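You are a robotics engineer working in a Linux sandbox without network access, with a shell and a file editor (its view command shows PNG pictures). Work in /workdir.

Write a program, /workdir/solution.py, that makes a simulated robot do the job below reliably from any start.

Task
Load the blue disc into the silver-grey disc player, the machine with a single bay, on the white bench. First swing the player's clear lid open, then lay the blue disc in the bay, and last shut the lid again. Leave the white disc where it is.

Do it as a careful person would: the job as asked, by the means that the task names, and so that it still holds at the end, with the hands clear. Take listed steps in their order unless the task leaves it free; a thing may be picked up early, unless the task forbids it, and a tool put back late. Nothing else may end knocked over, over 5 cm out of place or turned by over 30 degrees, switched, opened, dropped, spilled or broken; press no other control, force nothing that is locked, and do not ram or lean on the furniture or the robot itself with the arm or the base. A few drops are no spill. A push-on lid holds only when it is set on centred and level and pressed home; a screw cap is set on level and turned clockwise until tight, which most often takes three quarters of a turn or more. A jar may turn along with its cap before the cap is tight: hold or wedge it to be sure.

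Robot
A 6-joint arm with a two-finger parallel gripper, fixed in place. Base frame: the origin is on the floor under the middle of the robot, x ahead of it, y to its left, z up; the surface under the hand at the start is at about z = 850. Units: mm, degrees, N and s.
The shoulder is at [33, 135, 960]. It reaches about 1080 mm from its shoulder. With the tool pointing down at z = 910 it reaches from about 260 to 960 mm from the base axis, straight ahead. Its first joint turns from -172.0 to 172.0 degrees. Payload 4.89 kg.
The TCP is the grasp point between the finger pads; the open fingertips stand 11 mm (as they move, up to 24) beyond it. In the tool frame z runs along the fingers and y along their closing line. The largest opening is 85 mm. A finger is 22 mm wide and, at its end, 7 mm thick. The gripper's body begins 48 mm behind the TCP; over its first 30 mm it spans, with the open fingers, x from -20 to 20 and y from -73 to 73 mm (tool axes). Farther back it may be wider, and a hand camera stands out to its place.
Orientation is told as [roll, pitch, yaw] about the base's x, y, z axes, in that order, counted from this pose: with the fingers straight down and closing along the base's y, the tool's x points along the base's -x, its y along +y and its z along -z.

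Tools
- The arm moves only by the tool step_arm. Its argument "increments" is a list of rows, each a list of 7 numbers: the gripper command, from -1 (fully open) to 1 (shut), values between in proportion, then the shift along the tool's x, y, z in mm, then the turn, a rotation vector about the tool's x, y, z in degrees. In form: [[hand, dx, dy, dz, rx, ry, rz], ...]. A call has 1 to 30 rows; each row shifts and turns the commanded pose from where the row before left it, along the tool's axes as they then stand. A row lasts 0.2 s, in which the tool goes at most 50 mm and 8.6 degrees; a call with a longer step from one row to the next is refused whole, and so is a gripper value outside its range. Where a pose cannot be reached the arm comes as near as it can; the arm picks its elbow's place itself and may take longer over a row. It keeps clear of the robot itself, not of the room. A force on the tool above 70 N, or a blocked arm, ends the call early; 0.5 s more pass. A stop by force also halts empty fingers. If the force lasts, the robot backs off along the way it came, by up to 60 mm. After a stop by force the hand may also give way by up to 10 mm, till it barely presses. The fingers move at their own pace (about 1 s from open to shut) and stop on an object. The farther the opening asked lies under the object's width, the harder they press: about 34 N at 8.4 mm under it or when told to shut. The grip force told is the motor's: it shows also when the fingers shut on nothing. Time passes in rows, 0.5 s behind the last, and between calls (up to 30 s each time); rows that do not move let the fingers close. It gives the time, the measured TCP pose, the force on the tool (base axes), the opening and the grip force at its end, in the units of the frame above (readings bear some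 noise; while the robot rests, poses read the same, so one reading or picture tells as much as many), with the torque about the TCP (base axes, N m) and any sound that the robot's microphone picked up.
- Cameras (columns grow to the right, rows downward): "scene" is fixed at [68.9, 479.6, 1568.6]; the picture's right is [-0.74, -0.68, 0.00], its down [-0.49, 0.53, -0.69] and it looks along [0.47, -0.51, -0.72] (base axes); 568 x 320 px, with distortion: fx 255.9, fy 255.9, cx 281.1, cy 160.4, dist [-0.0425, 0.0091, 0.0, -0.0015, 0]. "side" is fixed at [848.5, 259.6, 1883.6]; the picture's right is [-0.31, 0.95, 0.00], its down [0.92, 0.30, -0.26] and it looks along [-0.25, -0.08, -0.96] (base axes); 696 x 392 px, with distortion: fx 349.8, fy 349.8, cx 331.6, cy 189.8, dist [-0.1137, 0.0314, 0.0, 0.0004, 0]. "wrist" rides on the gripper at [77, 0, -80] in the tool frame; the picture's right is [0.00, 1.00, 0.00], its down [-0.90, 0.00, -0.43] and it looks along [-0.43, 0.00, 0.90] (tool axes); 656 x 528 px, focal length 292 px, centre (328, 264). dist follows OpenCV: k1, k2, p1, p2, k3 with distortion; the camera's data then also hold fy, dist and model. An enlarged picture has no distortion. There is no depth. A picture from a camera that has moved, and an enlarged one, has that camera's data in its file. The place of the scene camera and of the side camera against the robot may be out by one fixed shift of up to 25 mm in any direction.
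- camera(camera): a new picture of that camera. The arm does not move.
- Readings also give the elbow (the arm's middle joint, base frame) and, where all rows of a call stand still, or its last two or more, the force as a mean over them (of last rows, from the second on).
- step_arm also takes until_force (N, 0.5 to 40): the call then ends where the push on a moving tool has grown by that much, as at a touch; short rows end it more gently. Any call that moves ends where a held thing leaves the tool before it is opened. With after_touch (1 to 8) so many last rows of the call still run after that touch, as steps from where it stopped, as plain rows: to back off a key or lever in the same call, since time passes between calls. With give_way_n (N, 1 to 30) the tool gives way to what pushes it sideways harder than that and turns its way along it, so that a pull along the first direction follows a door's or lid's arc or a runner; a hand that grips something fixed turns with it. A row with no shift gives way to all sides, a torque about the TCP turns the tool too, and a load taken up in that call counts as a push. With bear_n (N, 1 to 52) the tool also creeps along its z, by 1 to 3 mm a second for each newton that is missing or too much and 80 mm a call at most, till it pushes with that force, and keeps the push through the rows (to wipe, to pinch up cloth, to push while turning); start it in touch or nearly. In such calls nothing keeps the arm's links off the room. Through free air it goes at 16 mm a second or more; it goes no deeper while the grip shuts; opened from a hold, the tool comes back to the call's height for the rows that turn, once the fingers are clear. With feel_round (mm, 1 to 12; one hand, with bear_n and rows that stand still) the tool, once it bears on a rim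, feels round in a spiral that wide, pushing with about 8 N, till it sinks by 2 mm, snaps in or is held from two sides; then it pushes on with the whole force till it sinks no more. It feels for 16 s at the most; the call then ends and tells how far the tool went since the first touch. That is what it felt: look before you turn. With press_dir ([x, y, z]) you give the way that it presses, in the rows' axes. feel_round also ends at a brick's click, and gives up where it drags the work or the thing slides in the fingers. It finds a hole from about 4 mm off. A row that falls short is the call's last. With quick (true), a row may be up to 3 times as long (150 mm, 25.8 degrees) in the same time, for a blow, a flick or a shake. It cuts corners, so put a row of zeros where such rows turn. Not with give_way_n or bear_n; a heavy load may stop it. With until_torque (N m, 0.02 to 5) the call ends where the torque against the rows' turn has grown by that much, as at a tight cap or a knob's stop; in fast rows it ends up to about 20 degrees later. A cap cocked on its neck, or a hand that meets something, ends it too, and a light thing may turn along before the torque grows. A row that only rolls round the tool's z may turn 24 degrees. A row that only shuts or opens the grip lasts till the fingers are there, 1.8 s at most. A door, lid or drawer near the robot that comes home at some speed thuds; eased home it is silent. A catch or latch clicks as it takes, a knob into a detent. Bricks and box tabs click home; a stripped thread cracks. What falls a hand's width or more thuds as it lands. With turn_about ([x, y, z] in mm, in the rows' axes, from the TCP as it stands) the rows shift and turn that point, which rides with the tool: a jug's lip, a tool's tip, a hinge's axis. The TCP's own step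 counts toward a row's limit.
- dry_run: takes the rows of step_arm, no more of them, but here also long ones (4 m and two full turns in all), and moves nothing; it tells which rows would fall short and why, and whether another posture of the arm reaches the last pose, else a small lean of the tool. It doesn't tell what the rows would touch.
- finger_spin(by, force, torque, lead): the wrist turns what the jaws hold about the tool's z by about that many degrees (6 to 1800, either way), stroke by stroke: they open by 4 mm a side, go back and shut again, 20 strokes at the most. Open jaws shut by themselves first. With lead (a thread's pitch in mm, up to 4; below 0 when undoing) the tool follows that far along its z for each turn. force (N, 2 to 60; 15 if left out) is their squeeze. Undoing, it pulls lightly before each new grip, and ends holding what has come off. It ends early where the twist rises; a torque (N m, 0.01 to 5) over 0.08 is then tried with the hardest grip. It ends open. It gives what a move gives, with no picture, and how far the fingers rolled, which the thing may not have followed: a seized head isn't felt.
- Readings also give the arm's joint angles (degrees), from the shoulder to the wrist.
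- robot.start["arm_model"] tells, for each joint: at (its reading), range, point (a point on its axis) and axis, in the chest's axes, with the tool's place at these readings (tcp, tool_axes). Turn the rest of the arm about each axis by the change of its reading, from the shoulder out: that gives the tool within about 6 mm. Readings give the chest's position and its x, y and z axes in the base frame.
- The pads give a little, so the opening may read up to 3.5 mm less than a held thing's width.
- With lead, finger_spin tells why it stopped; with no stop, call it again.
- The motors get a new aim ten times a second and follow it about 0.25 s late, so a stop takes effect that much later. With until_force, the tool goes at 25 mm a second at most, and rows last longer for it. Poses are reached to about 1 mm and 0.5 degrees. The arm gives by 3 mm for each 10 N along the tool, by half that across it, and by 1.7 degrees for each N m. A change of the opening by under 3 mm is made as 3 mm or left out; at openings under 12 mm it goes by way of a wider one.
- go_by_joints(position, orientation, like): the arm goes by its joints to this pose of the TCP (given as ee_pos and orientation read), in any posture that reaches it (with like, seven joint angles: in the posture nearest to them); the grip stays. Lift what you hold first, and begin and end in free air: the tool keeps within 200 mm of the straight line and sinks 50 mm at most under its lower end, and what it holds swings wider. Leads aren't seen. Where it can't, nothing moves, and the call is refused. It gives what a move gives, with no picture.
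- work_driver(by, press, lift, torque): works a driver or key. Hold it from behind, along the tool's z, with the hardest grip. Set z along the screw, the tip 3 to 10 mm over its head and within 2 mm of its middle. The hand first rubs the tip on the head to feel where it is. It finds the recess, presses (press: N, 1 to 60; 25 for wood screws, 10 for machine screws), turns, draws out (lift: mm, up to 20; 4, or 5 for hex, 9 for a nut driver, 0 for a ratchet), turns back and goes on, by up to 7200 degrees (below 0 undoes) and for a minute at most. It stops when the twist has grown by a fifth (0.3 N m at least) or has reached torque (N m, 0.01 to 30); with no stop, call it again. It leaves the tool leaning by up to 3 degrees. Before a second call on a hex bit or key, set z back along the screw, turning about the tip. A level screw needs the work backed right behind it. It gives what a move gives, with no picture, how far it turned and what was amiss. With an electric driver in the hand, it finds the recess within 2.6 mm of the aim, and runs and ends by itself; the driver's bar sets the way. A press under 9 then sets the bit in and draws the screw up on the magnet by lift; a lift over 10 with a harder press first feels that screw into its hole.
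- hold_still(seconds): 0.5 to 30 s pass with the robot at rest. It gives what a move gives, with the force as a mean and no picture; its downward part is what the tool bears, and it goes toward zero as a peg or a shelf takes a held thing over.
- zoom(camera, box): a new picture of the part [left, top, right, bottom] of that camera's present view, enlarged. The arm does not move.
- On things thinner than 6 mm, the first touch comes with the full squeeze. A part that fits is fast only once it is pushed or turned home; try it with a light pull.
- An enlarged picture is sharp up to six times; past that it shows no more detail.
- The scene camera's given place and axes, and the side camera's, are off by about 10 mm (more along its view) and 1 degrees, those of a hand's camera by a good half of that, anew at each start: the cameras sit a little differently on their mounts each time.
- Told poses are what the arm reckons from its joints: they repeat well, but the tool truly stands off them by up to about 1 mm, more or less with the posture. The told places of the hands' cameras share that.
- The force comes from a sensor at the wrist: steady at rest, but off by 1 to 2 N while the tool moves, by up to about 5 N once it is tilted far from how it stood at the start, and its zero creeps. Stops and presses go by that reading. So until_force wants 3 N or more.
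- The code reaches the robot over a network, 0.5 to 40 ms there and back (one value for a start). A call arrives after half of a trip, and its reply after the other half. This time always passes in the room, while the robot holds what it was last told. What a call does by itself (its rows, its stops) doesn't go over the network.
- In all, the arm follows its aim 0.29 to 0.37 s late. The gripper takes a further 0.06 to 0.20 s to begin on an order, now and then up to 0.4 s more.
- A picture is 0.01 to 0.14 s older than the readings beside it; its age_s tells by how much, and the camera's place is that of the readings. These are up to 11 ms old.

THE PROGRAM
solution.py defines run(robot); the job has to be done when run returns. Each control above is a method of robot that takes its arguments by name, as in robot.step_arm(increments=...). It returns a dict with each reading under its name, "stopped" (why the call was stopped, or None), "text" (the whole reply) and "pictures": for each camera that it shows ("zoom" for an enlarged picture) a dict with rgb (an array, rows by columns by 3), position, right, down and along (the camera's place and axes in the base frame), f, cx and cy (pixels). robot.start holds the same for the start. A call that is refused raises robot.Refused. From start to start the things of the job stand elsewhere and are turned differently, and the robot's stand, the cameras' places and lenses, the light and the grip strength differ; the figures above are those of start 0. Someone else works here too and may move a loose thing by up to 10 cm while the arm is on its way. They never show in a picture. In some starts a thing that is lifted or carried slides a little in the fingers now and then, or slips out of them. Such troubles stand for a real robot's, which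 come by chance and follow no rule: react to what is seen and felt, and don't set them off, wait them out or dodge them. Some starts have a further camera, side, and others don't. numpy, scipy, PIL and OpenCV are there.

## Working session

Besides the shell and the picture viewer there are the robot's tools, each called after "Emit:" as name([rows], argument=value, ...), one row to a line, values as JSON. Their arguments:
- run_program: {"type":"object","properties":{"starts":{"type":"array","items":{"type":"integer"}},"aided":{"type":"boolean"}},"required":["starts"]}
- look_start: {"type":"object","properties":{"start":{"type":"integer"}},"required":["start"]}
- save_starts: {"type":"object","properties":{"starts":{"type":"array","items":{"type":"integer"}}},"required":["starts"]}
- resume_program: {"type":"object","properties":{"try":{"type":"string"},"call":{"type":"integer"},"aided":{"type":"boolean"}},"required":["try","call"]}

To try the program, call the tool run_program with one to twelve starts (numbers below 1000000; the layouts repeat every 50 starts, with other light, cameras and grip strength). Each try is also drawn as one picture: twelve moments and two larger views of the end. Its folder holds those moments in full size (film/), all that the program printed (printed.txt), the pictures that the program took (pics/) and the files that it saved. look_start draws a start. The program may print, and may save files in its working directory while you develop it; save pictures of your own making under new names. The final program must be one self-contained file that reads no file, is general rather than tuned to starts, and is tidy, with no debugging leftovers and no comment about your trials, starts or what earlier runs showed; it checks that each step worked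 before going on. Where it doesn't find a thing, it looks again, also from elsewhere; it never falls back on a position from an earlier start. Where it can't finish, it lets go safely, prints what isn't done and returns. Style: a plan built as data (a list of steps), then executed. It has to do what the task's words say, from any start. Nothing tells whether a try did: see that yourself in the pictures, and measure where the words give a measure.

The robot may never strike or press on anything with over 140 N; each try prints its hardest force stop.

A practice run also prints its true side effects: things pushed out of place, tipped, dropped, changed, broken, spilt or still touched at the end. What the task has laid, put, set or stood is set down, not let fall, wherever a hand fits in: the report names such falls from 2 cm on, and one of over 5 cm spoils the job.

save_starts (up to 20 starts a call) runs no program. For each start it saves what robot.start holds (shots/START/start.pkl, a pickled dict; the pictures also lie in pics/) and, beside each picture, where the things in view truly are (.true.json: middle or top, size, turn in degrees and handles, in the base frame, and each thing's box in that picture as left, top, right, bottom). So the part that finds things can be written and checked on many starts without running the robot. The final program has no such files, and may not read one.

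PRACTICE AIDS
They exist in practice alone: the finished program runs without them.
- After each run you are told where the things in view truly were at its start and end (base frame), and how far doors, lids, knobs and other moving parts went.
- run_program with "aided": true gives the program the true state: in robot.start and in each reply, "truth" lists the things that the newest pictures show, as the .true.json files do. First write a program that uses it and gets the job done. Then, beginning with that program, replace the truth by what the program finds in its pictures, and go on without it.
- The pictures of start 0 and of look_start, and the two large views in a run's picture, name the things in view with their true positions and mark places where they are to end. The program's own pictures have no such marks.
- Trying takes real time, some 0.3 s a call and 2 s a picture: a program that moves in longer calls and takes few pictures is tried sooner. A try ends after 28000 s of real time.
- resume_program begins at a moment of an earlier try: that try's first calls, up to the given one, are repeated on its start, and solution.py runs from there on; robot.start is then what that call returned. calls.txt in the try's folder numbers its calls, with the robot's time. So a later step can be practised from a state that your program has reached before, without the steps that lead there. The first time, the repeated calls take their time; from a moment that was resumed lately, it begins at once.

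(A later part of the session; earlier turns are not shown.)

Emit:
run_program(starts=[128,129,130,131,133,134,135,136,137,138,139,153])

```text
start 128: the program ran to its end; ended at 149 s after 100 calls; force stops 0; side effects: none; picture: runs/036_start128/film.png
truly, at the start (base frame, mm): player lid middle [835.0, 269.0, 936.0], turned to -0.0 degrees (shut 0.0, open 100.0); master disc middle [641.0, 107.0, 851.0], turned 164.0 degrees; player bay top [838.0, 272.0, 910.0], turned -45.0 degrees
truly, at the end (base frame, mm): player lid middle [835.0, 269.0, 936.0], turned to -0.0 degrees (shut 0.0, open 100.0); master disc middle [838.0, 272.0, 919.0], turned -170.0 degrees; player bay top [838.0, 272.0, 910.0], turned -45.0 degrees; player skip button middle [752.0, 186.0, 913.0], slid to -0.0 (shut 0.0, open 3.0); player stop button middle [787.0, 151.0, 913.0], slid to -0.0 (shut 0.0, open 3.0); player play button middle [716.0, 222.0, 913.0], slid to -0.0 (shut 0.0, open 3.0); disc player middle [852.0, 216.0, 891.0], turned -45.0 degrees; player power switch middle [942.0, 175.0, 916.0], slid to 0.0 (shut 0.0, open 14.0); player mains cord middle [981.0, 321.0, 876.0]; copier start button middle [555.0, 371.0, 928.0], slid to -0.0 (shut 0.0, open 3.0); disc copy lid middle [633.0, 474.0, 951.0], turned to -0.0 degrees (shut 0.0, open 100.0); player mains plug middle [1068.0, 326.0, 905.0], turned -45.0 degrees
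truly, parts that move: player lid turns from 0 (shut) to 100 (open) degrees: -0 at the start, -0 to 98.7 on the way, -0 at the end; player play button slides from 0 (shut) to 3 (open) mm: -0 at the start, -0 to -0 on the way, -0 at the end; player skip button slides from 0 (shut) to 3 (open) mm: -0 at the start, -0 to -0 on the way, -0 at the end; player stop button slides from 0 (shut) to 3 (open) mm: -0 at the start, -0 to -0 on the way, -0 at the end; copier start button slides from 0 (shut) to 3 (open) mm: -0 at the start, -0 to -0 on the way, -0 at the end; disc copy lid turns from 0 (shut) to 100 (open) degrees: -0 at the start, -0 to -0 on the way, -0 at the end; store bench second drawer slides from 0 (shut) to 360 (open) mm: 0 at the start, 0 to 0 on the way, 0 at the end; player power switch slides from 0 (shut) to 14 (open) mm: 0 at the start, 0 to 0 on the way, 0 at the end
Could not find the player and the blue disc: the arm fell short of its aim
The blue disc is in the player and the lid is shut.

start 129: the program ran to its end; ended at 169 s after 127 calls; force stops 0; side effects: none; picture: runs/036_start129/film.png
truly, at the start (base frame, mm): player lid middle [729.0, 234.0, 936.0], turned to -0.0 degrees (shut 0.0, open 100.0); master disc middle [403.0, 81.0, 851.0], turned 136.0 degrees; player bay top [732.0, 237.0, 910.0], turned -45.0 degrees
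truly, at the end (base frame, mm): player lid middle [729.0, 234.0, 936.0], turned to -0.0 degrees (shut 0.0, open 100.0); master disc middle [732.0, 237.0, 919.0], turned 159.0 degrees; player bay top [732.0, 237.0, 910.0], turned -45.0 degrees; player skip button middle [646.0, 151.0, 913.0], slid to -0.0 (shut 0.0, open 3.0); player stop button middle [681.0, 116.0, 913.0], slid to -0.0 (shut 0.0, open 3.0); player play button middle [610.0, 186.0, 913.0], slid to -0.0 (shut 0.0, open 3.0); disc player middle [746.0, 181.0, 891.0], turned -45.0 degrees; player power switch middle [837.0, 140.0, 916.0], slid to 0.0 (shut 0.0, open 14.0); player mains cord middle [875.0, 286.0, 876.0]; copier start button middle [449.0, 336.0, 928.0], slid to -0.0 (shut 0.0, open 3.0); disc copy lid middle [527.0, 438.0, 951.0], turned to -0.0 degrees (shut 0.0, open 100.0); player mains plug middle [962.0, 291.0, 905.0], turned -45.0 degrees
truly, parts that move: player lid turns from 0 (shut) to 100 (open) degrees: -0 at the start, -0 to 95.2 on the way, -0 at the end; player play button slides from 0 (shut) to 3 (open) mm: -0 at the start, -0 to -0 on the way, -0 at the end; copier start button slides from 0 (shut) to 3 (open) mm: -0 at the start, -0 to -0 on the way, -0 at the end; player skip button slides from 0 (shut) to 3 (open) mm: -0 at the start, -0 to -0 on the way, -0 at the end; player stop button slides from 0 (shut) to 3 (open) mm: -0 at the start, -0 to -0 on the way, -0 at the end; disc copy lid turns from 0 (shut) to 100 (open) degrees: -0 at the start, -0 to -0 on the way, -0 at the end; store bench second drawer slides from 0 (shut) to 360 (open) mm: 0 at the start, 0 to 0 on the way, 0 at the end; copier power switch slides from 0 (shut) to 14 (open) mm: 0 at the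 start, 0 to 0 on the way, 0 at the end
Could not lay the disc in the bay: stopped in row 6: the held thing left the tool; the commanded pose is now the measured one
The blue disc is in the player and the lid is shut.

start 130: the program ran to its end; ended at 162 s after 107 calls; force stops 0; side effects: none; picture: runs/036_start130/film.png
truly, at the start (base frame, mm): player lid middle [835.0, 198.0, 936.0], turned to -0.0 degrees (shut 0.0, open 100.0); master disc middle [731.0, -174.0, 851.0], turned -118.0 degrees; player bay top [838.0, 202.0, 910.0], turned -45.0 degrees
truly, at the end (base frame, mm): player lid middle [835.0, 198.0, 936.0], turned to -0.0 degrees (shut 0.0, open 100.0); master disc middle [839.0, 202.0, 919.0], turned -94.0 degrees; player bay top [838.0, 201.0, 910.0], turned -45.0 degrees; player skip button middle [752.0, 115.0, 913.0], slid to -0.0 (shut 0.0, open 3.0); player stop button middle [787.0, 80.0, 913.0], slid to -0.0 (shut 0.0, open 3.0); player play button middle [716.0, 151.0, 913.0], slid to -0.0 (shut 0.0, open 3.0); disc player middle [852.0, 145.0, 891.0], turned -45.0 degrees; player power switch middle [943.0, 104.0, 916.0], slid to 0.0 (shut 0.0, open 14.0); player mains cord middle [981.0, 250.0, 876.0]; copier start button middle [555.0, 301.0, 928.0], slid to -0.0 (shut 0.0, open 3.0); disc copy lid middle [633.0, 403.0, 951.0], turned to -0.0 degrees (shut 0.0, open 100.0); player mains plug middle [1068.0, 255.0, 905.0], turned -45.0 degrees
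truly, parts that move: player lid turns from 0 (shut) to 100 (open) degrees: -0 at the start, -0 to 95.2 on the way, -0 at the end; player stop button slides from 0 (shut) to 3 (open) mm: -0 at the start, -0 to -0 on the way, -0 at the end; player skip button slides from 0 (shut) to 3 (open) mm: -0 at the start, -0 to -0 on the way, -0 at the end; player play button slides from 0 (shut) to 3 (open) mm: -0 at the start, -0 to -0 on the way, -0 at the end; player power switch slides from 0 (shut) to 14 (open) mm: 0 at the start, 0 to 0 on the way, 0 at the end; store bench second drawer slides from 0 (shut) to 360 (open) mm: 0 at the start, 0 to 0 on the way, 0 at the end; store bench third drawer slides from 0 (shut) to 360 (open) mm: 0 at the start, 0 to 0 on the way, 0 at the end; copier start button slides from 0 (shut) to 3 (open) mm: -0 at the start, -0 to -0 on the way, -0 at the end
The blue disc is in the player and the lid is shut.

start 131: the program ran to its end; ended at 165 s after 105 calls; force stops 0; side effects: none; picture: runs/036_start131/film.png
truly, at the start (base frame, mm): player lid middle [835.0, 198.0, 936.0], turned to -0.0 degrees (shut 0.0, open 100.0); master disc middle [718.0, -170.0, 851.0], turned 53.0 degrees; player bay top [838.0, 202.0, 910.0], turned -45.0 degrees
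truly, at the end (base frame, mm): player lid middle [835.0, 199.0, 936.0], turned to -0.0 degrees (shut 0.0, open 100.0); master disc middle [838.0, 201.0, 919.0], turned 80.0 degrees; player bay top [838.0, 202.0, 910.0], turned -45.0 degrees; player skip button middle [752.0, 115.0, 913.0], slid to -0.0 (shut 0.0, open 3.0); player stop button middle [787.0, 80.0, 913.0], slid to -0.0 (shut 0.0, open 3.0); player play button middle [716.0, 151.0, 913.0], slid to -0.0 (shut 0.0, open 3.0); disc player middle [852.0, 145.0, 891.0], turned -45.0 degrees; player power switch middle [943.0, 104.0, 916.0], slid to 0.0 (shut 0.0, open 14.0); player mains cord middle [981.0, 250.0, 876.0]; copier start button middle [555.0, 301.0, 928.0], slid to -0.0 (shut 0.0, open 3.0); disc copy lid middle [633.0, 403.0, 951.0], turned to -0.0 degrees (shut 0.0, open 100.0); player mains plug middle [1068.0, 255.0, 905.0], turned -45.0 degrees
truly, parts that move: player lid turns from 0 (shut) to 100 (open) degrees: -0 at the start, -0 to 95.5 on the way, -0 at the end; player stop button slides from 0 (shut) to 3 (open) mm: -0 at the start, -0 to -0 on the way, -0 at the end; player skip button slides from 0 (shut) to 3 (open) mm: -0 at the start, -0 to -0 on the way, -0 at the end; player play button slides from 0 (shut) to 3 (open) mm: -0 at the start, -0 to -0 on the way, -0 at the end; player power switch slides from 0 (shut) to 14 (open) mm: 0 at the start, 0 to 0 on the way, 0 at the end; store bench second drawer slides from 0 (shut) to 360 (open) mm: 0 at the start, 0 to 0 on the way, 0 at the end; copier start button slides from 0 (shut) to 3 (open) mm: -0 at the start, -0 to -0 on the way, -0 at the end; store bench third drawer slides from 0 (shut) to 360 (open) mm: 0 at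 the start, 0 to 0 on the way, 0 at the end
The blue disc is in the player and the lid is shut.

start 133: the program ran to its end; ended at 147 s after 98 calls; force stops 0; side effects: none; picture: runs/036_start133/film.png
truly, at the start (base frame, mm): player lid middle [799.0, 234.0, 936.0], turned to -0.0 degrees (shut 0.0, open 100.0); master disc middle [575.0, -17.0, 851.0], turned 75.0 degrees; player bay top [802.0, 237.0, 910.0], turned -45.0 degrees
truly, at the end (base frame, mm): player lid middle [800.0, 234.0, 936.0], turned to -0.0 degrees (shut 0.0, open 100.0); master disc middle [803.0, 238.0, 919.0], turned 99.0 degrees; player bay top [803.0, 237.0, 910.0], turned -45.0 degrees; player skip button middle [716.0, 151.0, 913.0], slid to -0.0 (shut 0.0, open 3.0); player stop button middle [752.0, 116.0, 913.0], slid to -0.0 (shut 0.0, open 3.0); player play button middle [681.0, 186.0, 913.0], slid to -0.0 (shut 0.0, open 3.0); disc player middle [817.0, 181.0, 891.0], turned -45.0 degrees; player power switch middle [907.0, 140.0, 916.0], slid to 0.0 (shut 0.0, open 14.0); player mains cord middle [946.0, 286.0, 876.0]; copier start button middle [520.0, 336.0, 928.0], slid to -0.0 (shut 0.0, open 3.0); disc copy lid middle [598.0, 438.0, 951.0], turned to -0.0 degrees (shut 0.0, open 100.0); player mains plug middle [1033.0, 291.0, 905.0], turned -45.0 degrees
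truly, parts that move: player lid turns from 0 (shut) to 100 (open) degrees: -0 at the start, -0 to 94.6 on the way, -0 at the end; player skip button slides from 0 (shut) to 3 (open) mm: -0 at the start, -0 to -0 on the way, -0 at the end; player stop button slides from 0 (shut) to 3 (open) mm: -0 at the start, -0 to -0 on the way, -0 at the end; player play button slides from 0 (shut) to 3 (open) mm: -0 at the start, -0 to -0 on the way, -0 at the end; copier start button slides from 0 (shut) to 3 (open) mm: -0 at the start, -0 to -0 on the way, -0 at the end; store bench second drawer slides from 0 (shut) to 360 (open) mm: 0 at the start, 0 to 0 on the way, 0 at the end; player power switch slides from 0 (shut) to 14 (open) mm: 0 at the start, 0 to 0 on the way, 0 at the end; disc copy lid turns from 0 (shut) to 100 (open) degrees: -0 at the start, -0 to -0 on the way, -0 at the end
The blue disc is in the player and the lid is shut.

start 134: the program ran to its end; ended at 161 s after 107 calls; force stops 0; side effects: none; picture: runs/036_start134/film.png
truly, at the start (base frame, mm): player lid middle [870.0, 234.0, 936.0], turned to -0.0 degrees (shut 0.0, open 100.0); master disc middle [810.0, -99.0, 851.0], turned -22.0 degrees; player bay top [873.0, 237.0, 910.0], turned -45.0 degrees; copier power switch middle [428.0, 494.0, 931.0], slid to 0.0 (shut 0.0, open 14.0)
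truly, at the end (base frame, mm): player lid middle [870.0, 234.0, 936.0], turned to -0.0 degrees (shut 0.0, open 100.0); master disc middle [873.0, 237.0, 919.0], turned 4.0 degrees; player bay top [873.0, 237.0, 910.0], turned -45.0 degrees; player skip button middle [787.0, 151.0, 913.0], slid to -0.0 (shut 0.0, open 3.0); player stop button middle [822.0, 116.0, 913.0], slid to -0.0 (shut 0.0, open 3.0); player play button middle [752.0, 186.0, 913.0], slid to -0.0 (shut 0.0, open 3.0); disc player middle [887.0, 181.0, 891.0], turned -45.0 degrees; player power switch middle [978.0, 140.0, 916.0], slid to 0.0 (shut 0.0, open 14.0); player mains cord middle [1016.0, 286.0, 876.0]; copier start button middle [590.0, 336.0, 928.0], slid to -0.0 (shut 0.0, open 3.0); disc copy lid middle [669.0, 438.0, 951.0], turned to -0.0 degrees (shut 0.0, open 100.0); player mains plug middle [1103.0, 291.0, 905.0], turned -45.0 degrees
truly, parts that move: player lid turns from 0 (shut) to 100 (open) degrees: -0 at the start, -0 to 94.8 on the way, -0 at the end; copier power switch slides from 0 (shut) to 14 (open) mm: 0 at the start, 0 to 0 on the way, 0 at the end; player stop button slides from 0 (shut) to 3 (open) mm: -0 at the start, -0 to -0 on the way, -0 at the end; player skip button slides from 0 (shut) to 3 (open) mm: -0 at the start, -0 to -0 on the way, -0 at the end; player play button slides from 0 (shut) to 3 (open) mm: -0 at the start, -0 to -0 on the way, -0 at the end; player power switch slides from 0 (shut) to 14 (open) mm: 0 at the start, 0 to 0 on the way, 0 at the end; store bench second drawer slides from 0 (shut) to 360 (open) mm: 0 at the start, 0 to 0 on the way, 0 at the end; store bench third drawer slides from 0 (shut) to 360 (open) mm: 0 at the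 start, 0 to 0 on the way, 0 at the end
The blue disc is in the player and the lid is shut.

start 135: the program ran to its end; ended at 166 s after 107 calls; force stops 0; side effects: none; picture: runs/036_start135/film.png
truly, at the start (base frame, mm): player lid middle [835.0, 199.0, 936.0], turned to -0.0 degrees (shut 0.0, open 100.0); master disc middle [829.0, -147.0, 851.0], turned -131.0 degrees; player bay top [838.0, 202.0, 910.0], turned -45.0 degrees; copier start button middle [555.0, 301.0, 928.0], slid to -0.0 (shut 0.0, open 3.0); blank disc middle [399.0, 188.0, 851.0], turned -45.0 degrees; copier power switch middle [392.0, 459.0, 931.0], slid to 0.0 (shut 0.0, open 14.0)
truly, at the end (base frame, mm): player lid middle [835.0, 199.0, 936.0], turned to -0.0 degrees (shut 0.0, open 100.0); master disc middle [838.0, 202.0, 919.0], turned -106.0 degrees; player bay top [838.0, 202.0, 910.0], turned -45.0 degrees; player skip button middle [752.0, 116.0, 913.0], slid to -0.0 (shut 0.0, open 3.0); player stop button middle [787.0, 80.0, 913.0], slid to -0.0 (shut 0.0, open 3.0); player play button middle [716.0, 151.0, 913.0], slid to -0.0 (shut 0.0, open 3.0); disc player middle [852.0, 145.0, 891.0], turned -45.0 degrees; player power switch middle [943.0, 104.0, 916.0], slid to 0.0 (shut 0.0, open 14.0); player mains cord middle [981.0, 250.0, 876.0]; copier start button middle [555.0, 301.0, 928.0], slid to -0.0 (shut 0.0, open 3.0); disc copy lid middle [633.0, 403.0, 951.0], turned to -0.0 degrees (shut 0.0, open 100.0); player mains plug middle [1068.0, 255.0, 905.0], turned -45.0 degrees
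truly, parts that move: player lid turns from 0 (shut) to 100 (open) degrees: -0 at the start, -0 to 95 on the way, -0 at the end; copier start button slides from 0 (shut) to 3 (open) mm: -0 at the start, -0 to -0 on the way, -0 at the end; copier power switch slides from 0 (shut) to 14 (open) mm: 0 at the start, 0 to 0 on the way, 0 at the end; player stop button slides from 0 (shut) to 3 (open) mm: -0 at the start, -0 to -0 on the way, -0 at the end; player skip button slides from 0 (shut) to 3 (open) mm: -0 at the start, -0 to -0 on the way, -0 at the end; player play button slides from 0 (shut) to 3 (open) mm: -0 at the start, -0 to -0 on the way, -0 at the end; player power switch slides from 0 (shut) to 14 (open) mm: 0 at the start, 0 to 0 on the way, 0 at the end; store bench second drawer slides from 0 (shut) to 360 (open) mm: 0 at the start, 0 to 0 on the way, 0 at the end
The blue disc is in the player and the lid is shut.

start 136: the program ran to its end; ended at 161 s after 107 calls; force stops 0; side effects: none; picture: runs/036_start136/film.png
truly, at the start (base frame, mm): player lid middle [835.0, 199.0, 936.0], turned to -0.0 degrees (shut 0.0, open 100.0); master disc middle [519.0, 54.0, 851.0], turned 100.0 degrees; player bay top [838.0, 202.0, 910.0], turned -45.0 degrees
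truly, at the end (base frame, mm): player lid middle [835.0, 199.0, 936.0], turned to -0.0 degrees (shut 0.0, open 100.0); master disc middle [839.0, 202.0, 919.0], turned 126.0 degrees; player bay top [838.0, 202.0, 910.0], turned -45.0 degrees; player skip button middle [752.0, 116.0, 913.0], slid to -0.0 (shut 0.0, open 3.0); player stop button middle [787.0, 80.0, 913.0], slid to -0.0 (shut 0.0, open 3.0); player play button middle [716.0, 151.0, 913.0], slid to -0.0 (shut 0.0, open 3.0); disc player middle [852.0, 145.0, 891.0], turned -45.0 degrees; player power switch middle [943.0, 104.0, 916.0], slid to 0.0 (shut 0.0, open 14.0); player mains cord middle [981.0, 250.0, 876.0]; copier start button middle [555.0, 301.0, 928.0], slid to -0.0 (shut 0.0, open 3.0); disc copy lid middle [633.0, 403.0, 951.0], turned to -0.0 degrees (shut 0.0, open 100.0); player mains plug middle [1068.0, 255.0, 905.0], turned -45.0 degrees
truly, parts that move: player lid turns from 0 (shut) to 100 (open) degrees: -0 at the start, -0 to 97.2 on the way, -0 at the end; player play button slides from 0 (shut) to 3 (open) mm: -0 at the start, -0 to -0 on the way, -0 at the end; copier start button slides from 0 (shut) to 3 (open) mm: -0 at the start, -0 to -0 on the way, -0 at the end; player skip button slides from 0 (shut) to 3 (open) mm: -0 at the start, -0 to -0 on the way, -0 at the end; player stop button slides from 0 (shut) to 3 (open) mm: -0 at the start, -0 to -0 on the way, -0 at the end; disc copy lid turns from 0 (shut) to 100 (open) degrees: -0 at the start, -0 to -0 on the way, -0 at the end; store bench second drawer slides from 0 (shut) to 360 (open) mm: 0 at the start, 0 to 0 on the way, 0 at the end; copier power switch slides from 0 (shut) to 14 (open) mm: 0 at the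 start, 0 to 0 on the way, 0 at the end
The blue disc is in the player and the lid is shut.

start 137: the program ran to its end; ended at 169 s after 107 calls; force stops 0; side effects: none; picture: runs/036_start137/film.png
truly, at the start (base frame, mm): player lid middle [835.0, 270.0, 936.0], turned to -0.0 degrees (shut 0.0, open 100.0); master disc middle [843.0, -104.0, 851.0], turned 23.0 degrees; player bay top [838.0, 273.0, 910.0], turned -45.0 degrees
truly, at the end (base frame, mm): player lid middle [835.0, 269.0, 936.0], turned to -0.0 degrees (shut 0.0, open 100.0); master disc middle [838.0, 273.0, 919.0], turned 50.0 degrees; player bay top [838.0, 273.0, 910.0], turned -45.0 degrees; player skip button middle [752.0, 186.0, 913.0], slid to -0.0 (shut 0.0, open 3.0); player stop button middle [787.0, 151.0, 913.0], slid to -0.0 (shut 0.0, open 3.0); player play button middle [716.0, 222.0, 913.0], slid to -0.0 (shut 0.0, open 3.0); disc player middle [852.0, 216.0, 891.0], turned -45.0 degrees; player power switch middle [943.0, 175.0, 916.0], slid to 0.0 (shut 0.0, open 14.0); player mains cord middle [981.0, 321.0, 876.0]; copier start button middle [555.0, 371.0, 928.0], slid to -0.0 (shut 0.0, open 3.0); disc copy lid middle [633.0, 474.0, 951.0], turned to -0.0 degrees (shut 0.0, open 100.0); player mains plug middle [1068.0, 326.0, 905.0], turned -45.0 degrees
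truly, parts that move: player lid turns from 0 (shut) to 100 (open) degrees: -0 at the start, -0 to 96.9 on the way, -0 at the end; player stop button slides from 0 (shut) to 3 (open) mm: -0 at the start, -0 to -0 on the way, -0 at the end; player skip button slides from 0 (shut) to 3 (open) mm: -0 at the start, -0 to -0 on the way, -0 at the end; player play button slides from 0 (shut) to 3 (open) mm: -0 at the start, -0 to -0 on the way, -0 at the end; player power switch slides from 0 (shut) to 14 (open) mm: 0 at the start, 0 to 0 on the way, 0 at the end; store bench third drawer slides from 0 (shut) to 360 (open) mm: 0 at the start, 0 to 0 on the way, 0 at the end; kettle lid turns from 0 (shut) to 82 (open) degrees: -0 at the start, -0 to -0 on the way, -0 at the end; store bench second drawer slides from 0 (shut) to 360 (open) mm: 0 at the start, 0 to 0 on the way, 0 at the end
The blue disc is in the player and the lid is shut.

start 138: the program ran to its end; ended at 150 s after 98 calls; force stops 0; side effects: none; picture: runs/036_start138/film.png
truly, at the start (base frame, mm): player lid middle [870.0, 234.0, 936.0], turned to -0.0 degrees (shut 0.0, open 100.0); master disc middle [649.0, 24.0, 851.0], turned 72.0 degrees; player bay top [873.0, 237.0, 910.0], turned -45.0 degrees; copier power switch middle [428.0, 494.0, 931.0], slid to 0.0 (shut 0.0, open 14.0); desk fan vanes middle [257.0, 776.0, 1115.0], turned to 0.0 degrees (shut 0.0, open 180.0)
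truly, at the end (base frame, mm): player lid middle [870.0, 234.0, 936.0], turned to -0.0 degrees (shut 0.0, open 100.0); master disc middle [874.0, 237.0, 919.0], turned 98.0 degrees; player bay top [873.0, 237.0, 910.0], turned -45.0 degrees; player skip button middle [787.0, 151.0, 913.0], slid to -0.0 (shut 0.0, open 3.0); player stop button middle [822.0, 115.0, 913.0], slid to -0.0 (shut 0.0, open 3.0); player play button middle [752.0, 186.0, 913.0], slid to -0.0 (shut 0.0, open 3.0); disc player middle [887.0, 180.0, 891.0], turned -45.0 degrees; player power switch middle [978.0, 139.0, 916.0], slid to 0.0 (shut 0.0, open 14.0); player mains cord middle [1016.0, 285.0, 876.0]; copier start button middle [590.0, 336.0, 928.0], slid to -0.0 (shut 0.0, open 3.0); disc copy lid middle [669.0, 438.0, 951.0], turned to -0.0 degrees (shut 0.0, open 100.0); player mains plug middle [1104.0, 290.0, 905.0], turned -45.0 degrees
truly, parts that move: player lid turns from 0 (shut) to 100 (open) degrees: -0 at the start, -0 to 96 on the way, -0 at the end; copier power switch slides from 0 (shut) to 14 (open) mm: 0 at the start, 0 to 0 on the way, 0 at the end; desk fan vanes turns from 0 (shut) to 180 (open) degrees: 0 at the start, 0 to 0 on the way, 0 at the end; player skip button slides from 0 (shut) to 3 (open) mm: -0 at the start, -0 to -0 on the way, -0 at the end; player play button slides from 0 (shut) to 3 (open) mm: -0 at the start, -0 to -0 on the way, -0 at the end; player stop button slides from 0 (shut) to 3 (open) mm: -0 at the start, -0 to -0 on the way, -0 at the end; copier start button slides from 0 (shut) to 3 (open) mm: -0 at the start, -0 to -0 on the way, -0 at the end; store bench second drawer slides from 0 (shut) to 360 (open) mm: 0 at the start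, 0 to 0 on the way, 0 at the end
The blue disc is in the player and the lid is shut.

start 139: the program ran to its end; ended at 156 s after 107 calls; force stops 0; side effects: none; picture: runs/036_start139/film.png
truly, at the start (base frame, mm): player lid middle [764.0, 269.0, 936.0], turned to -0.0 degrees (shut 0.0, open 100.0); master disc middle [519.0, 95.0, 851.0], turned -82.0 degrees; player bay top [767.0, 273.0, 910.0], turned -45.0 degrees
truly, at the end (base frame, mm): player lid middle [764.0, 269.0, 936.0], turned to -0.0 degrees (shut 0.0, open 100.0); master disc middle [767.0, 272.0, 919.0], turned -57.0 degrees; player bay top [767.0, 273.0, 910.0], turned -45.0 degrees; player skip button middle [681.0, 186.0, 913.0], slid to -0.0 (shut 0.0, open 3.0); player stop button middle [716.0, 151.0, 913.0], slid to -0.0 (shut 0.0, open 3.0); player play button middle [646.0, 222.0, 913.0], slid to -0.0 (shut 0.0, open 3.0); disc player middle [781.0, 216.0, 891.0], turned -45.0 degrees; player power switch middle [872.0, 175.0, 916.0], slid to 0.0 (shut 0.0, open 14.0); player mains cord middle [910.0, 321.0, 876.0]; copier start button middle [484.0, 371.0, 928.0], slid to -0.0 (shut 0.0, open 3.0); disc copy lid middle [562.0, 474.0, 951.0], turned to -0.0 degrees (shut 0.0, open 100.0); player mains plug middle [997.0, 326.0, 905.0], turned -45.0 degrees
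truly, parts that move: player lid turns from 0 (shut) to 100 (open) degrees: -0 at the start, -0 to 96.2 on the way, -0 at the end; player play button slides from 0 (shut) to 3 (open) mm: -0 at the start, -0 to -0 on the way, -0 at the end; player skip button slides from 0 (shut) to 3 (open) mm: -0 at the start, -0 to -0 on the way, -0 at the end; player stop button slides from 0 (shut) to 3 (open) mm: -0 at the start, -0 to -0 on the way, -0 at the end; copier start button slides from 0 (shut) to 3 (open) mm: -0 at the start, -0 to -0 on the way, -0 at the end; store bench second drawer slides from 0 (shut) to 360 (open) mm: 0 at the start, 0 to 0 on the way, 0 at the end; player power switch slides from 0 (shut) to 14 (open) mm: 0 at the start, 0 to 0 on the way, 0 at the end; disc copy lid turns from 0 (shut) to 100 (open) degrees: -0 at the start, -0 to -0 on the way, -0 at the end
The blue disc is in the player and the lid is shut.

start 153: the program ran to its end; ended at 152 s after 98 calls; force stops 0; side effects: none; picture: runs/036_start153/film.png
truly, at the start (base frame, mm): player lid middle [800.0, 305.0, 936.0], turned to -0.0 degrees (shut 0.0, open 100.0); master disc middle [566.0, 76.0, 851.0], turned -93.0 degrees; player bay top [803.0, 308.0, 910.0], turned -45.0 degrees
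truly, at the end (base frame, mm): player lid middle [800.0, 305.0, 936.0], turned to -0.0 degrees (shut 0.0, open 100.0); master disc middle [804.0, 307.0, 919.0], turned -67.0 degrees; player bay top [803.0, 308.0, 910.0], turned -45.0 degrees; player skip button middle [716.0, 221.0, 913.0], slid to -0.0 (shut 0.0, open 3.0); player stop button middle [752.0, 186.0, 913.0], slid to -0.0 (shut 0.0, open 3.0); player play button middle [681.0, 257.0, 913.0], slid to -0.0 (shut 0.0, open 3.0); disc player middle [817.0, 251.0, 891.0], turned -45.0 degrees; player power switch middle [907.0, 210.0, 916.0], slid to 0.0 (shut 0.0, open 14.0); player mains cord middle [946.0, 356.0, 876.0]; copier start button middle [520.0, 407.0, 928.0], slid to -0.0 (shut 0.0, open 3.0); disc copy lid middle [598.0, 509.0, 951.0], turned to -0.0 degrees (shut 0.0, open 100.0); player mains plug middle [1033.0, 361.0, 905.0], turned -45.0 degrees
truly, parts that move: player lid turns from 0 (shut) to 100 (open) degrees: -0 at the start, -0 to 95.7 on the way, -0 at the end; player skip button slides from 0 (shut) to 3 (open) mm: -0 at the start, -0 to -0 on the way, -0 at the end; player play button slides from 0 (shut) to 3 (open) mm: -0 at the start, -0 to -0 on the way, -0 at the end; player stop button slides from 0 (shut) to 3 (open) mm: -0 at the start, -0 to -0 on the way, -0 at the end; copier start button slides from 0 (shut) to 3 (open) mm: -0 at the start, -0 to -0 on the way, -0 at the end; player power switch slides from 0 (shut) to 14 (open) mm: 0 at the start, 0 to 0 on the way, 0 at the end; store bench second drawer slides from 0 (shut) to 360 (open) mm: 0 at the start, 0 to 0 on the way, 0 at the end; disc copy lid turns from 0 (shut) to 100 (open) degrees: -0 at the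 start, -0 to -0 on the way, -0 at the end
The blue disc is in the player and the lid is shut.
```

```bash
cd /workdir && head -14 runs/036_start128/calls.txt; sed -n 68,100p runs/036_start129/calls.txt | tr '\n' ';'; ls runs/036_start128/pics | head -5; ls shots | tr '\n' ' '
```

```text
1 0.9 s step_arm
2 2.1 s step_arm
3 4.5 s step_arm
4 5.3 s step_arm
5 5.3 s camera
6 9.2 s step_arm
7 10.0 s step_arm
8 10.0 s camera
9 13.2 s step_arm
10 14.0 s step_arm
11 14.0 s camera
12 15.4 s step_arm
13 16.2 s step_arm
14 16.2 s camera
68 89.9 s step_arm;69 89.9 s camera;70 91.3 s step_arm;71 93.5 s step_arm;72 94.3 s step_arm;73 94.3 s camera;74 95.6 s step_arm;75 96.4 s step_arm;76 97.6 s step_arm;77 98.4 s step_arm;78 98.4 s camera;79 102.3 s step_arm;80 103.1 s step_arm;81 103.2 s camera;82 104.8 s step_arm;83 107.7 s step_arm;84 109.3 s step_arm;85 112.5 s step_arm;86 115.3 s step_arm;87 117.4 s step_arm;88 119.8 s step_arm;89 121.8 s step_arm;90 122.6 s step_arm;91 122.6 s camera;92 124.0 s step_arm;93 124.8 s step_arm;94 124.9 s camera;95 127.0 s step_arm;96 127.8 s step_arm;97 127.8 s camera;98 129.6 s step_arm;99 130.4 s step_arm;100 130.4 s camera;000_scene.json
000_scene.png
000_side.json
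000_side.png
000_wrist.json
0 1 10 11 12 13 14 15 16 17 18 19 2 20 21 22 23 24 25 26 27 28 29 3 30 31 32 33 34 35 36 37 38 39 4 5 6 7 8 9 
```

Emit:
save_starts(starts=[128])

```text
shots/128: start.pkl, pics/000_scene.true.json, pics/000_wrist.true.json, pics/000_side.true.json
```

View /workdir/runs/036_start128/film.png

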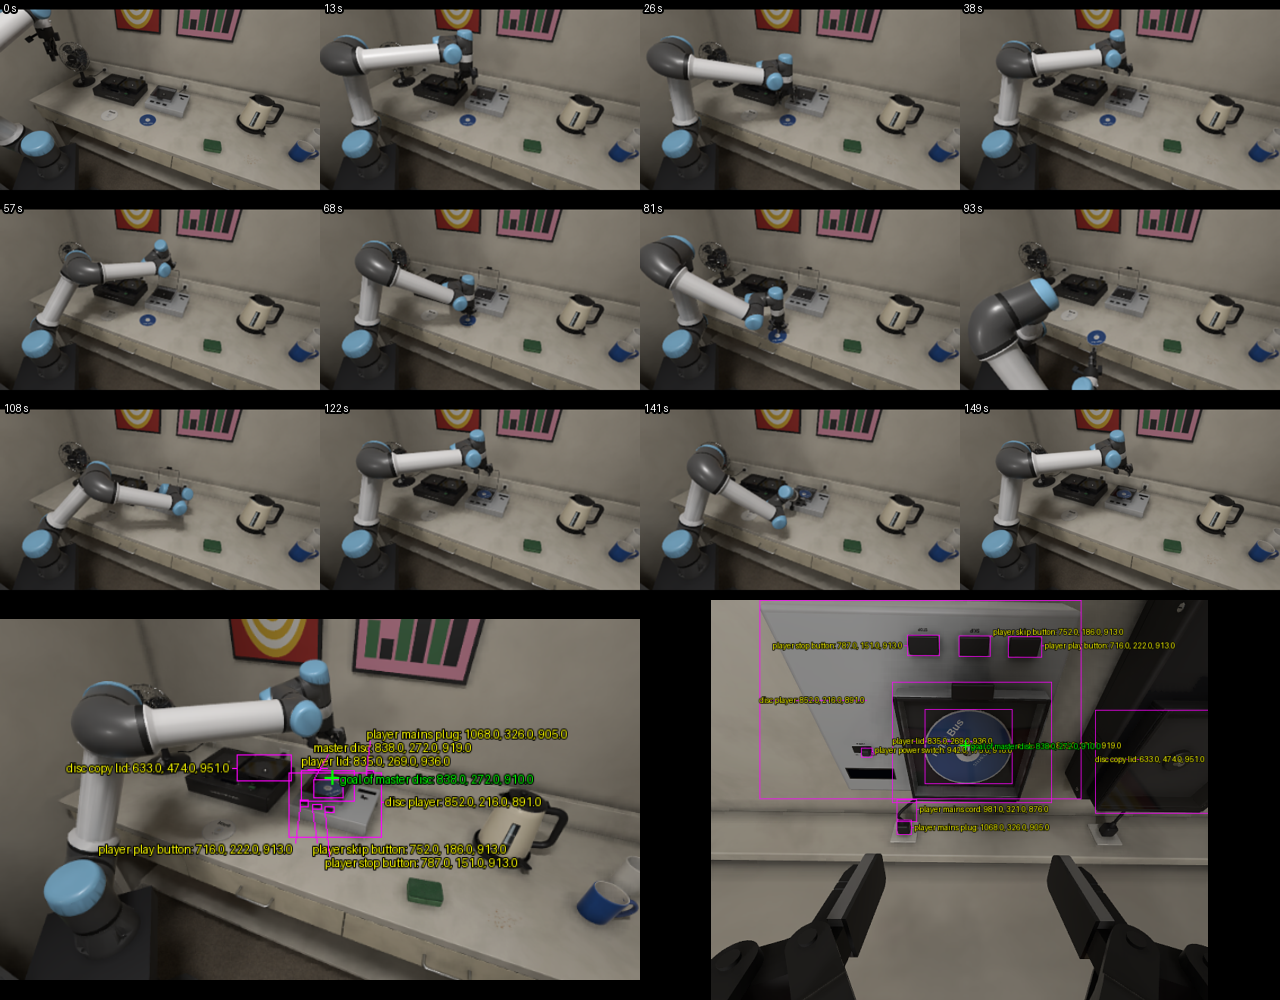

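View /workdir/runs/036_start129/film.png

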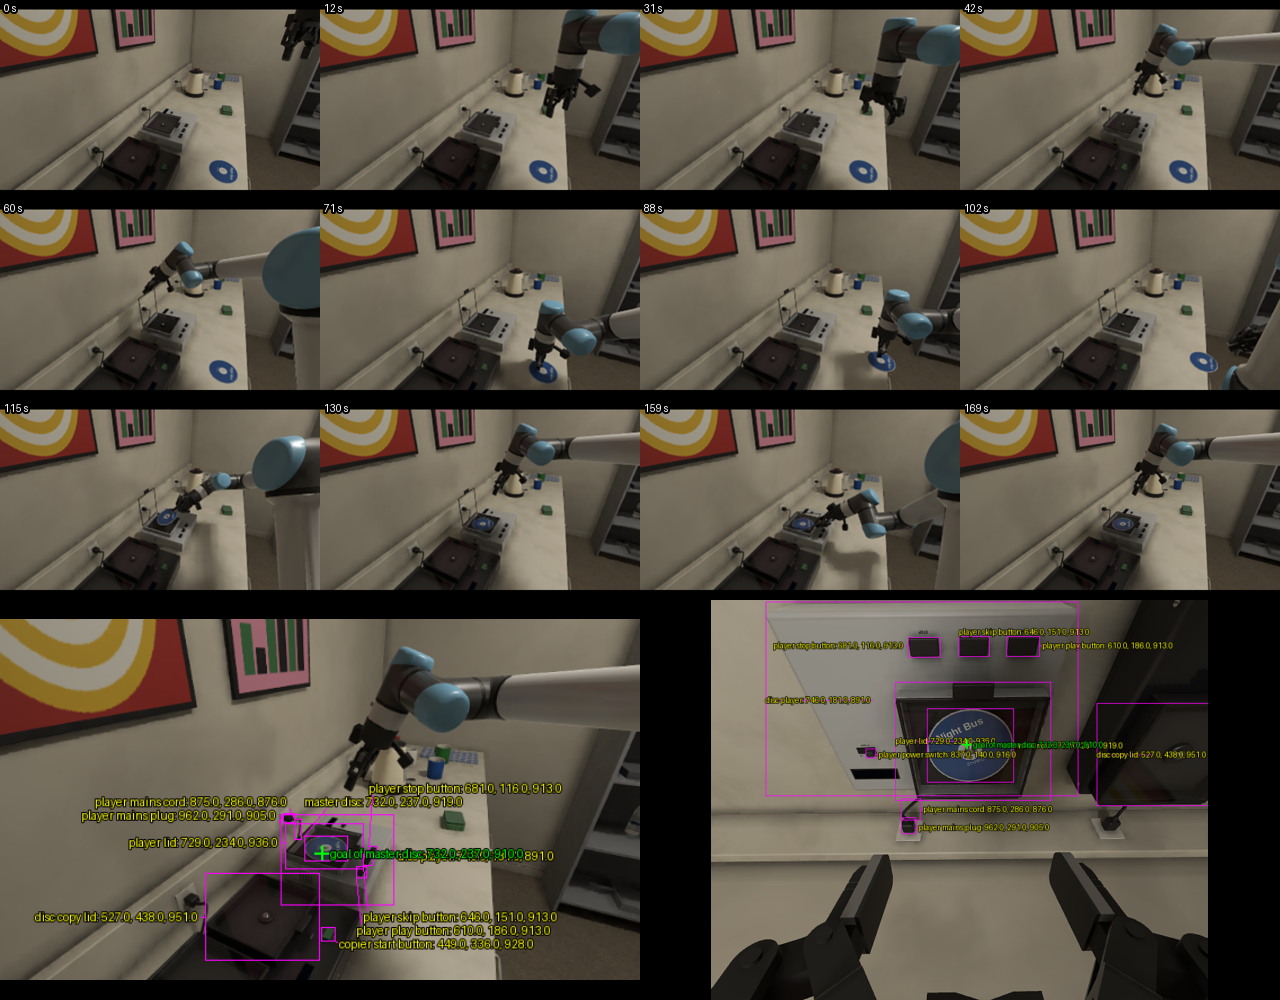

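```bash
cd /workdir && ls && ls src dev && wc -l src/* && cat src/a_head.py
```

```text
dev
mk.sh
mkd.sh
mkr.sh
pics
runs
shots
solution.py
src
src_v1
src_v2
start0
v
dev:
base.py
d1.py
d2.py
drop.py
e1.py
e2.py
e3.py
geo.py
kin.py
ld.py
log.py
miss.py
mont.py
mv.py
off.py
pk2png.py
pq.py
reg.pkl
reg.py
res.py
sum.py
sw.py
t1.py
t104.py
t2.py
t3.py
t4.py
t5.py
t89.py
t_flip.py
t_flip2.py
t_kin.py
v1.py
wv.py

src:
a_head.py
b_vision.py
c_hand.py
d_job.py
  157 src/a_head.py
  338 src/b_vision.py
   85 src/c_hand.py
  407 src/d_job.py
  987 total
"""Load the blue disc into the single-bay player: open the lid, lay the disc in, shut the lid.

Everything is found with the hand camera. The disc is too thin to be picked off the bench, so it
is slid part way over the front edge and taken by its faces. Units: mm, degrees, N.
"""
from collections import Counter, namedtuple

import cv2
import numpy as np
from scipy.ndimage import map_coordinates
from scipy.optimize import least_squares
from scipy.spatial.transform import Rotation

UP = np.array([0.0, 0.0, 1.0])
BENCH_Z = 850.0

# The arm: how far the wrist, which lies behind the TCP, may be from the shoulder.
SHOULDER = np.array([60.0, 0.0, 960.0])
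WRIST_BACK = 242.0
EASY_REACH = 865.0

# The hand, in the tool frame.
CAMERA_AT = np.array([77.0, 0.0, -80.0])
TOOL_DOWN = np.diag([-1.0, 1.0, -1.0])
WIDE = 85.0
FINGER_CORNER = (-11.0, 7.0)

# The disc.
DISC_RADIUS = 60.0
DISC_THICKNESS = 1.2
LABEL_RADIUS = 57.6
HUB_RADIUS = 17.0
HOLE_RADIUS = 7.5

# The player, in its own frame: (right, back, up) from the middle of the bay's floor.
DECK_Z = BENCH_Z + 60.0
BODY = (-100.0, 200.0, -150.0, 90.0)
BAY = (-80.0, 80.0, -75.0, 75.0)
BUTTONS = [(u - 14.7, u + 14.7, -130.0, -114.7) for u in (-50.0, 0.0, 50.0)]
BUTTON_HEIGHT = 6.0
DISPLAY = (113.0, 186.5, 38.8, 59.6)
WALL_HEIGHT = 24.0
HINGE = (79.2, 25.0)
LID_HALF_WIDTH = 82.5
LID_LENGTH = 157.5
TAB_RADIUS = 165.0
TAB_WIDTH = 44.0
LID_OPEN = 97.0


class Setback(Exception):
    """A step didn't work out; the plan says where to take up again."""


# ---------------------------------------------------------------- geometry

def unit(v):
    v = np.asarray(v, float)
    return v / np.linalg.norm(v, axis=-1, keepdims=True)


def turn(axis, degrees):
    return Rotation.from_rotvec(unit(axis) * np.radians(degrees)).as_matrix()


def level(v):
    return np.asarray(v, float) * [1, 1, 0]


def at_height(point, z):
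    return np.array([point[0], point[1], z])


def bearing(degrees):
    return turn(UP, degrees)[:, 0]


def azimuth(v):
    return np.degrees(np.arctan2(v[1], v[0]))


def upright(forward, lean=0.0):
    """Tool axes with the fingers down, leaning towards `forward`, and the camera behind them."""
    return turn(np.cross(forward, UP), lean) @ turn(UP, azimuth(forward)) @ TOOL_DOWN


def sideways(heading, pitch):
    """Tool axes with one finger above the other, pointing along `heading` and `pitch` down."""
    left = np.cross(UP, heading)
    return turn(left, pitch) @ np.column_stack([left, UP, heading])


def within_reach(place, axes, pivot):
    """This tool pose, leant outward about `pivot` if the arm would else be at full stretch."""
    for lean in range(0, 31, 3):
        tip = turn(np.cross(pivot - SHOULDER, UP), lean)
        pose = pivot + tip @ (place - pivot), tip @ axes
        if np.linalg.norm(pose[0] - WRIST_BACK * pose[1][:, 2] - SHOULDER) < EASY_REACH:
            break
    return pose


def fingertip(opening):
    """How far the fingertips stand beyond the TCP at this opening."""
    return np.sqrt(57.5 ** 2 - (opening / 2 - 5.5) ** 2) - 33.0


class Frame:
    """A level frame with the axes right, back (away from the robot) and up."""

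    def __init__(self, origin, yaw):
        self.origin, self.yaw = np.asarray(origin, float), yaw
        self.axes = turn(UP, yaw)
        self.right, self.back = self.axes[:, 0], self.axes[:, 1]

    def world(self, local):
        return self.origin + np.asarray(local, float) @ self.axes.T

    def local(self, point):
        return (np.asarray(point, float) - self.origin) @ self.axes

    def heading(self, leftward):
        return turn(UP, leftward) @ self.back


class Disc(namedtuple("Disc", "centre normal")):
    """The blue disc's pose; `normal` points out of its label."""

    @property
    def flipped(self):
        return self.normal[2] < 0

    @property
    def top(self):
        return -self.normal if self.flipped else self.normal

    @property
    def tilt(self):
        return np.degrees(np.arccos(min(self.top[2], 1)))

    @property
    def on_bench(self):
        return self.tilt < 4 and abs(self.centre[2] - BENCH_Z) < 6


def flat_disc(place, normal=UP):
    return Disc(at_height(place, BENCH_Z + DISC_THICKNESS), normal)


def leaning(player, u, tilt):
    """A disc, label down, that stands on the bench and leans on the player's front."""
    sin, cos = np.sin(np.radians(tilt)), np.cos(np.radians(tilt))
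    beyond_centre = min((DECK_Z - BENCH_Z) / sin - DISC_RADIUS, DISC_RADIUS)
    centre = [u, BODY[2] - beyond_centre * cos, BENCH_Z - DECK_Z + DISC_RADIUS * sin]
    return Disc(player.world(centre), sin * player.back - cos * UP)
```

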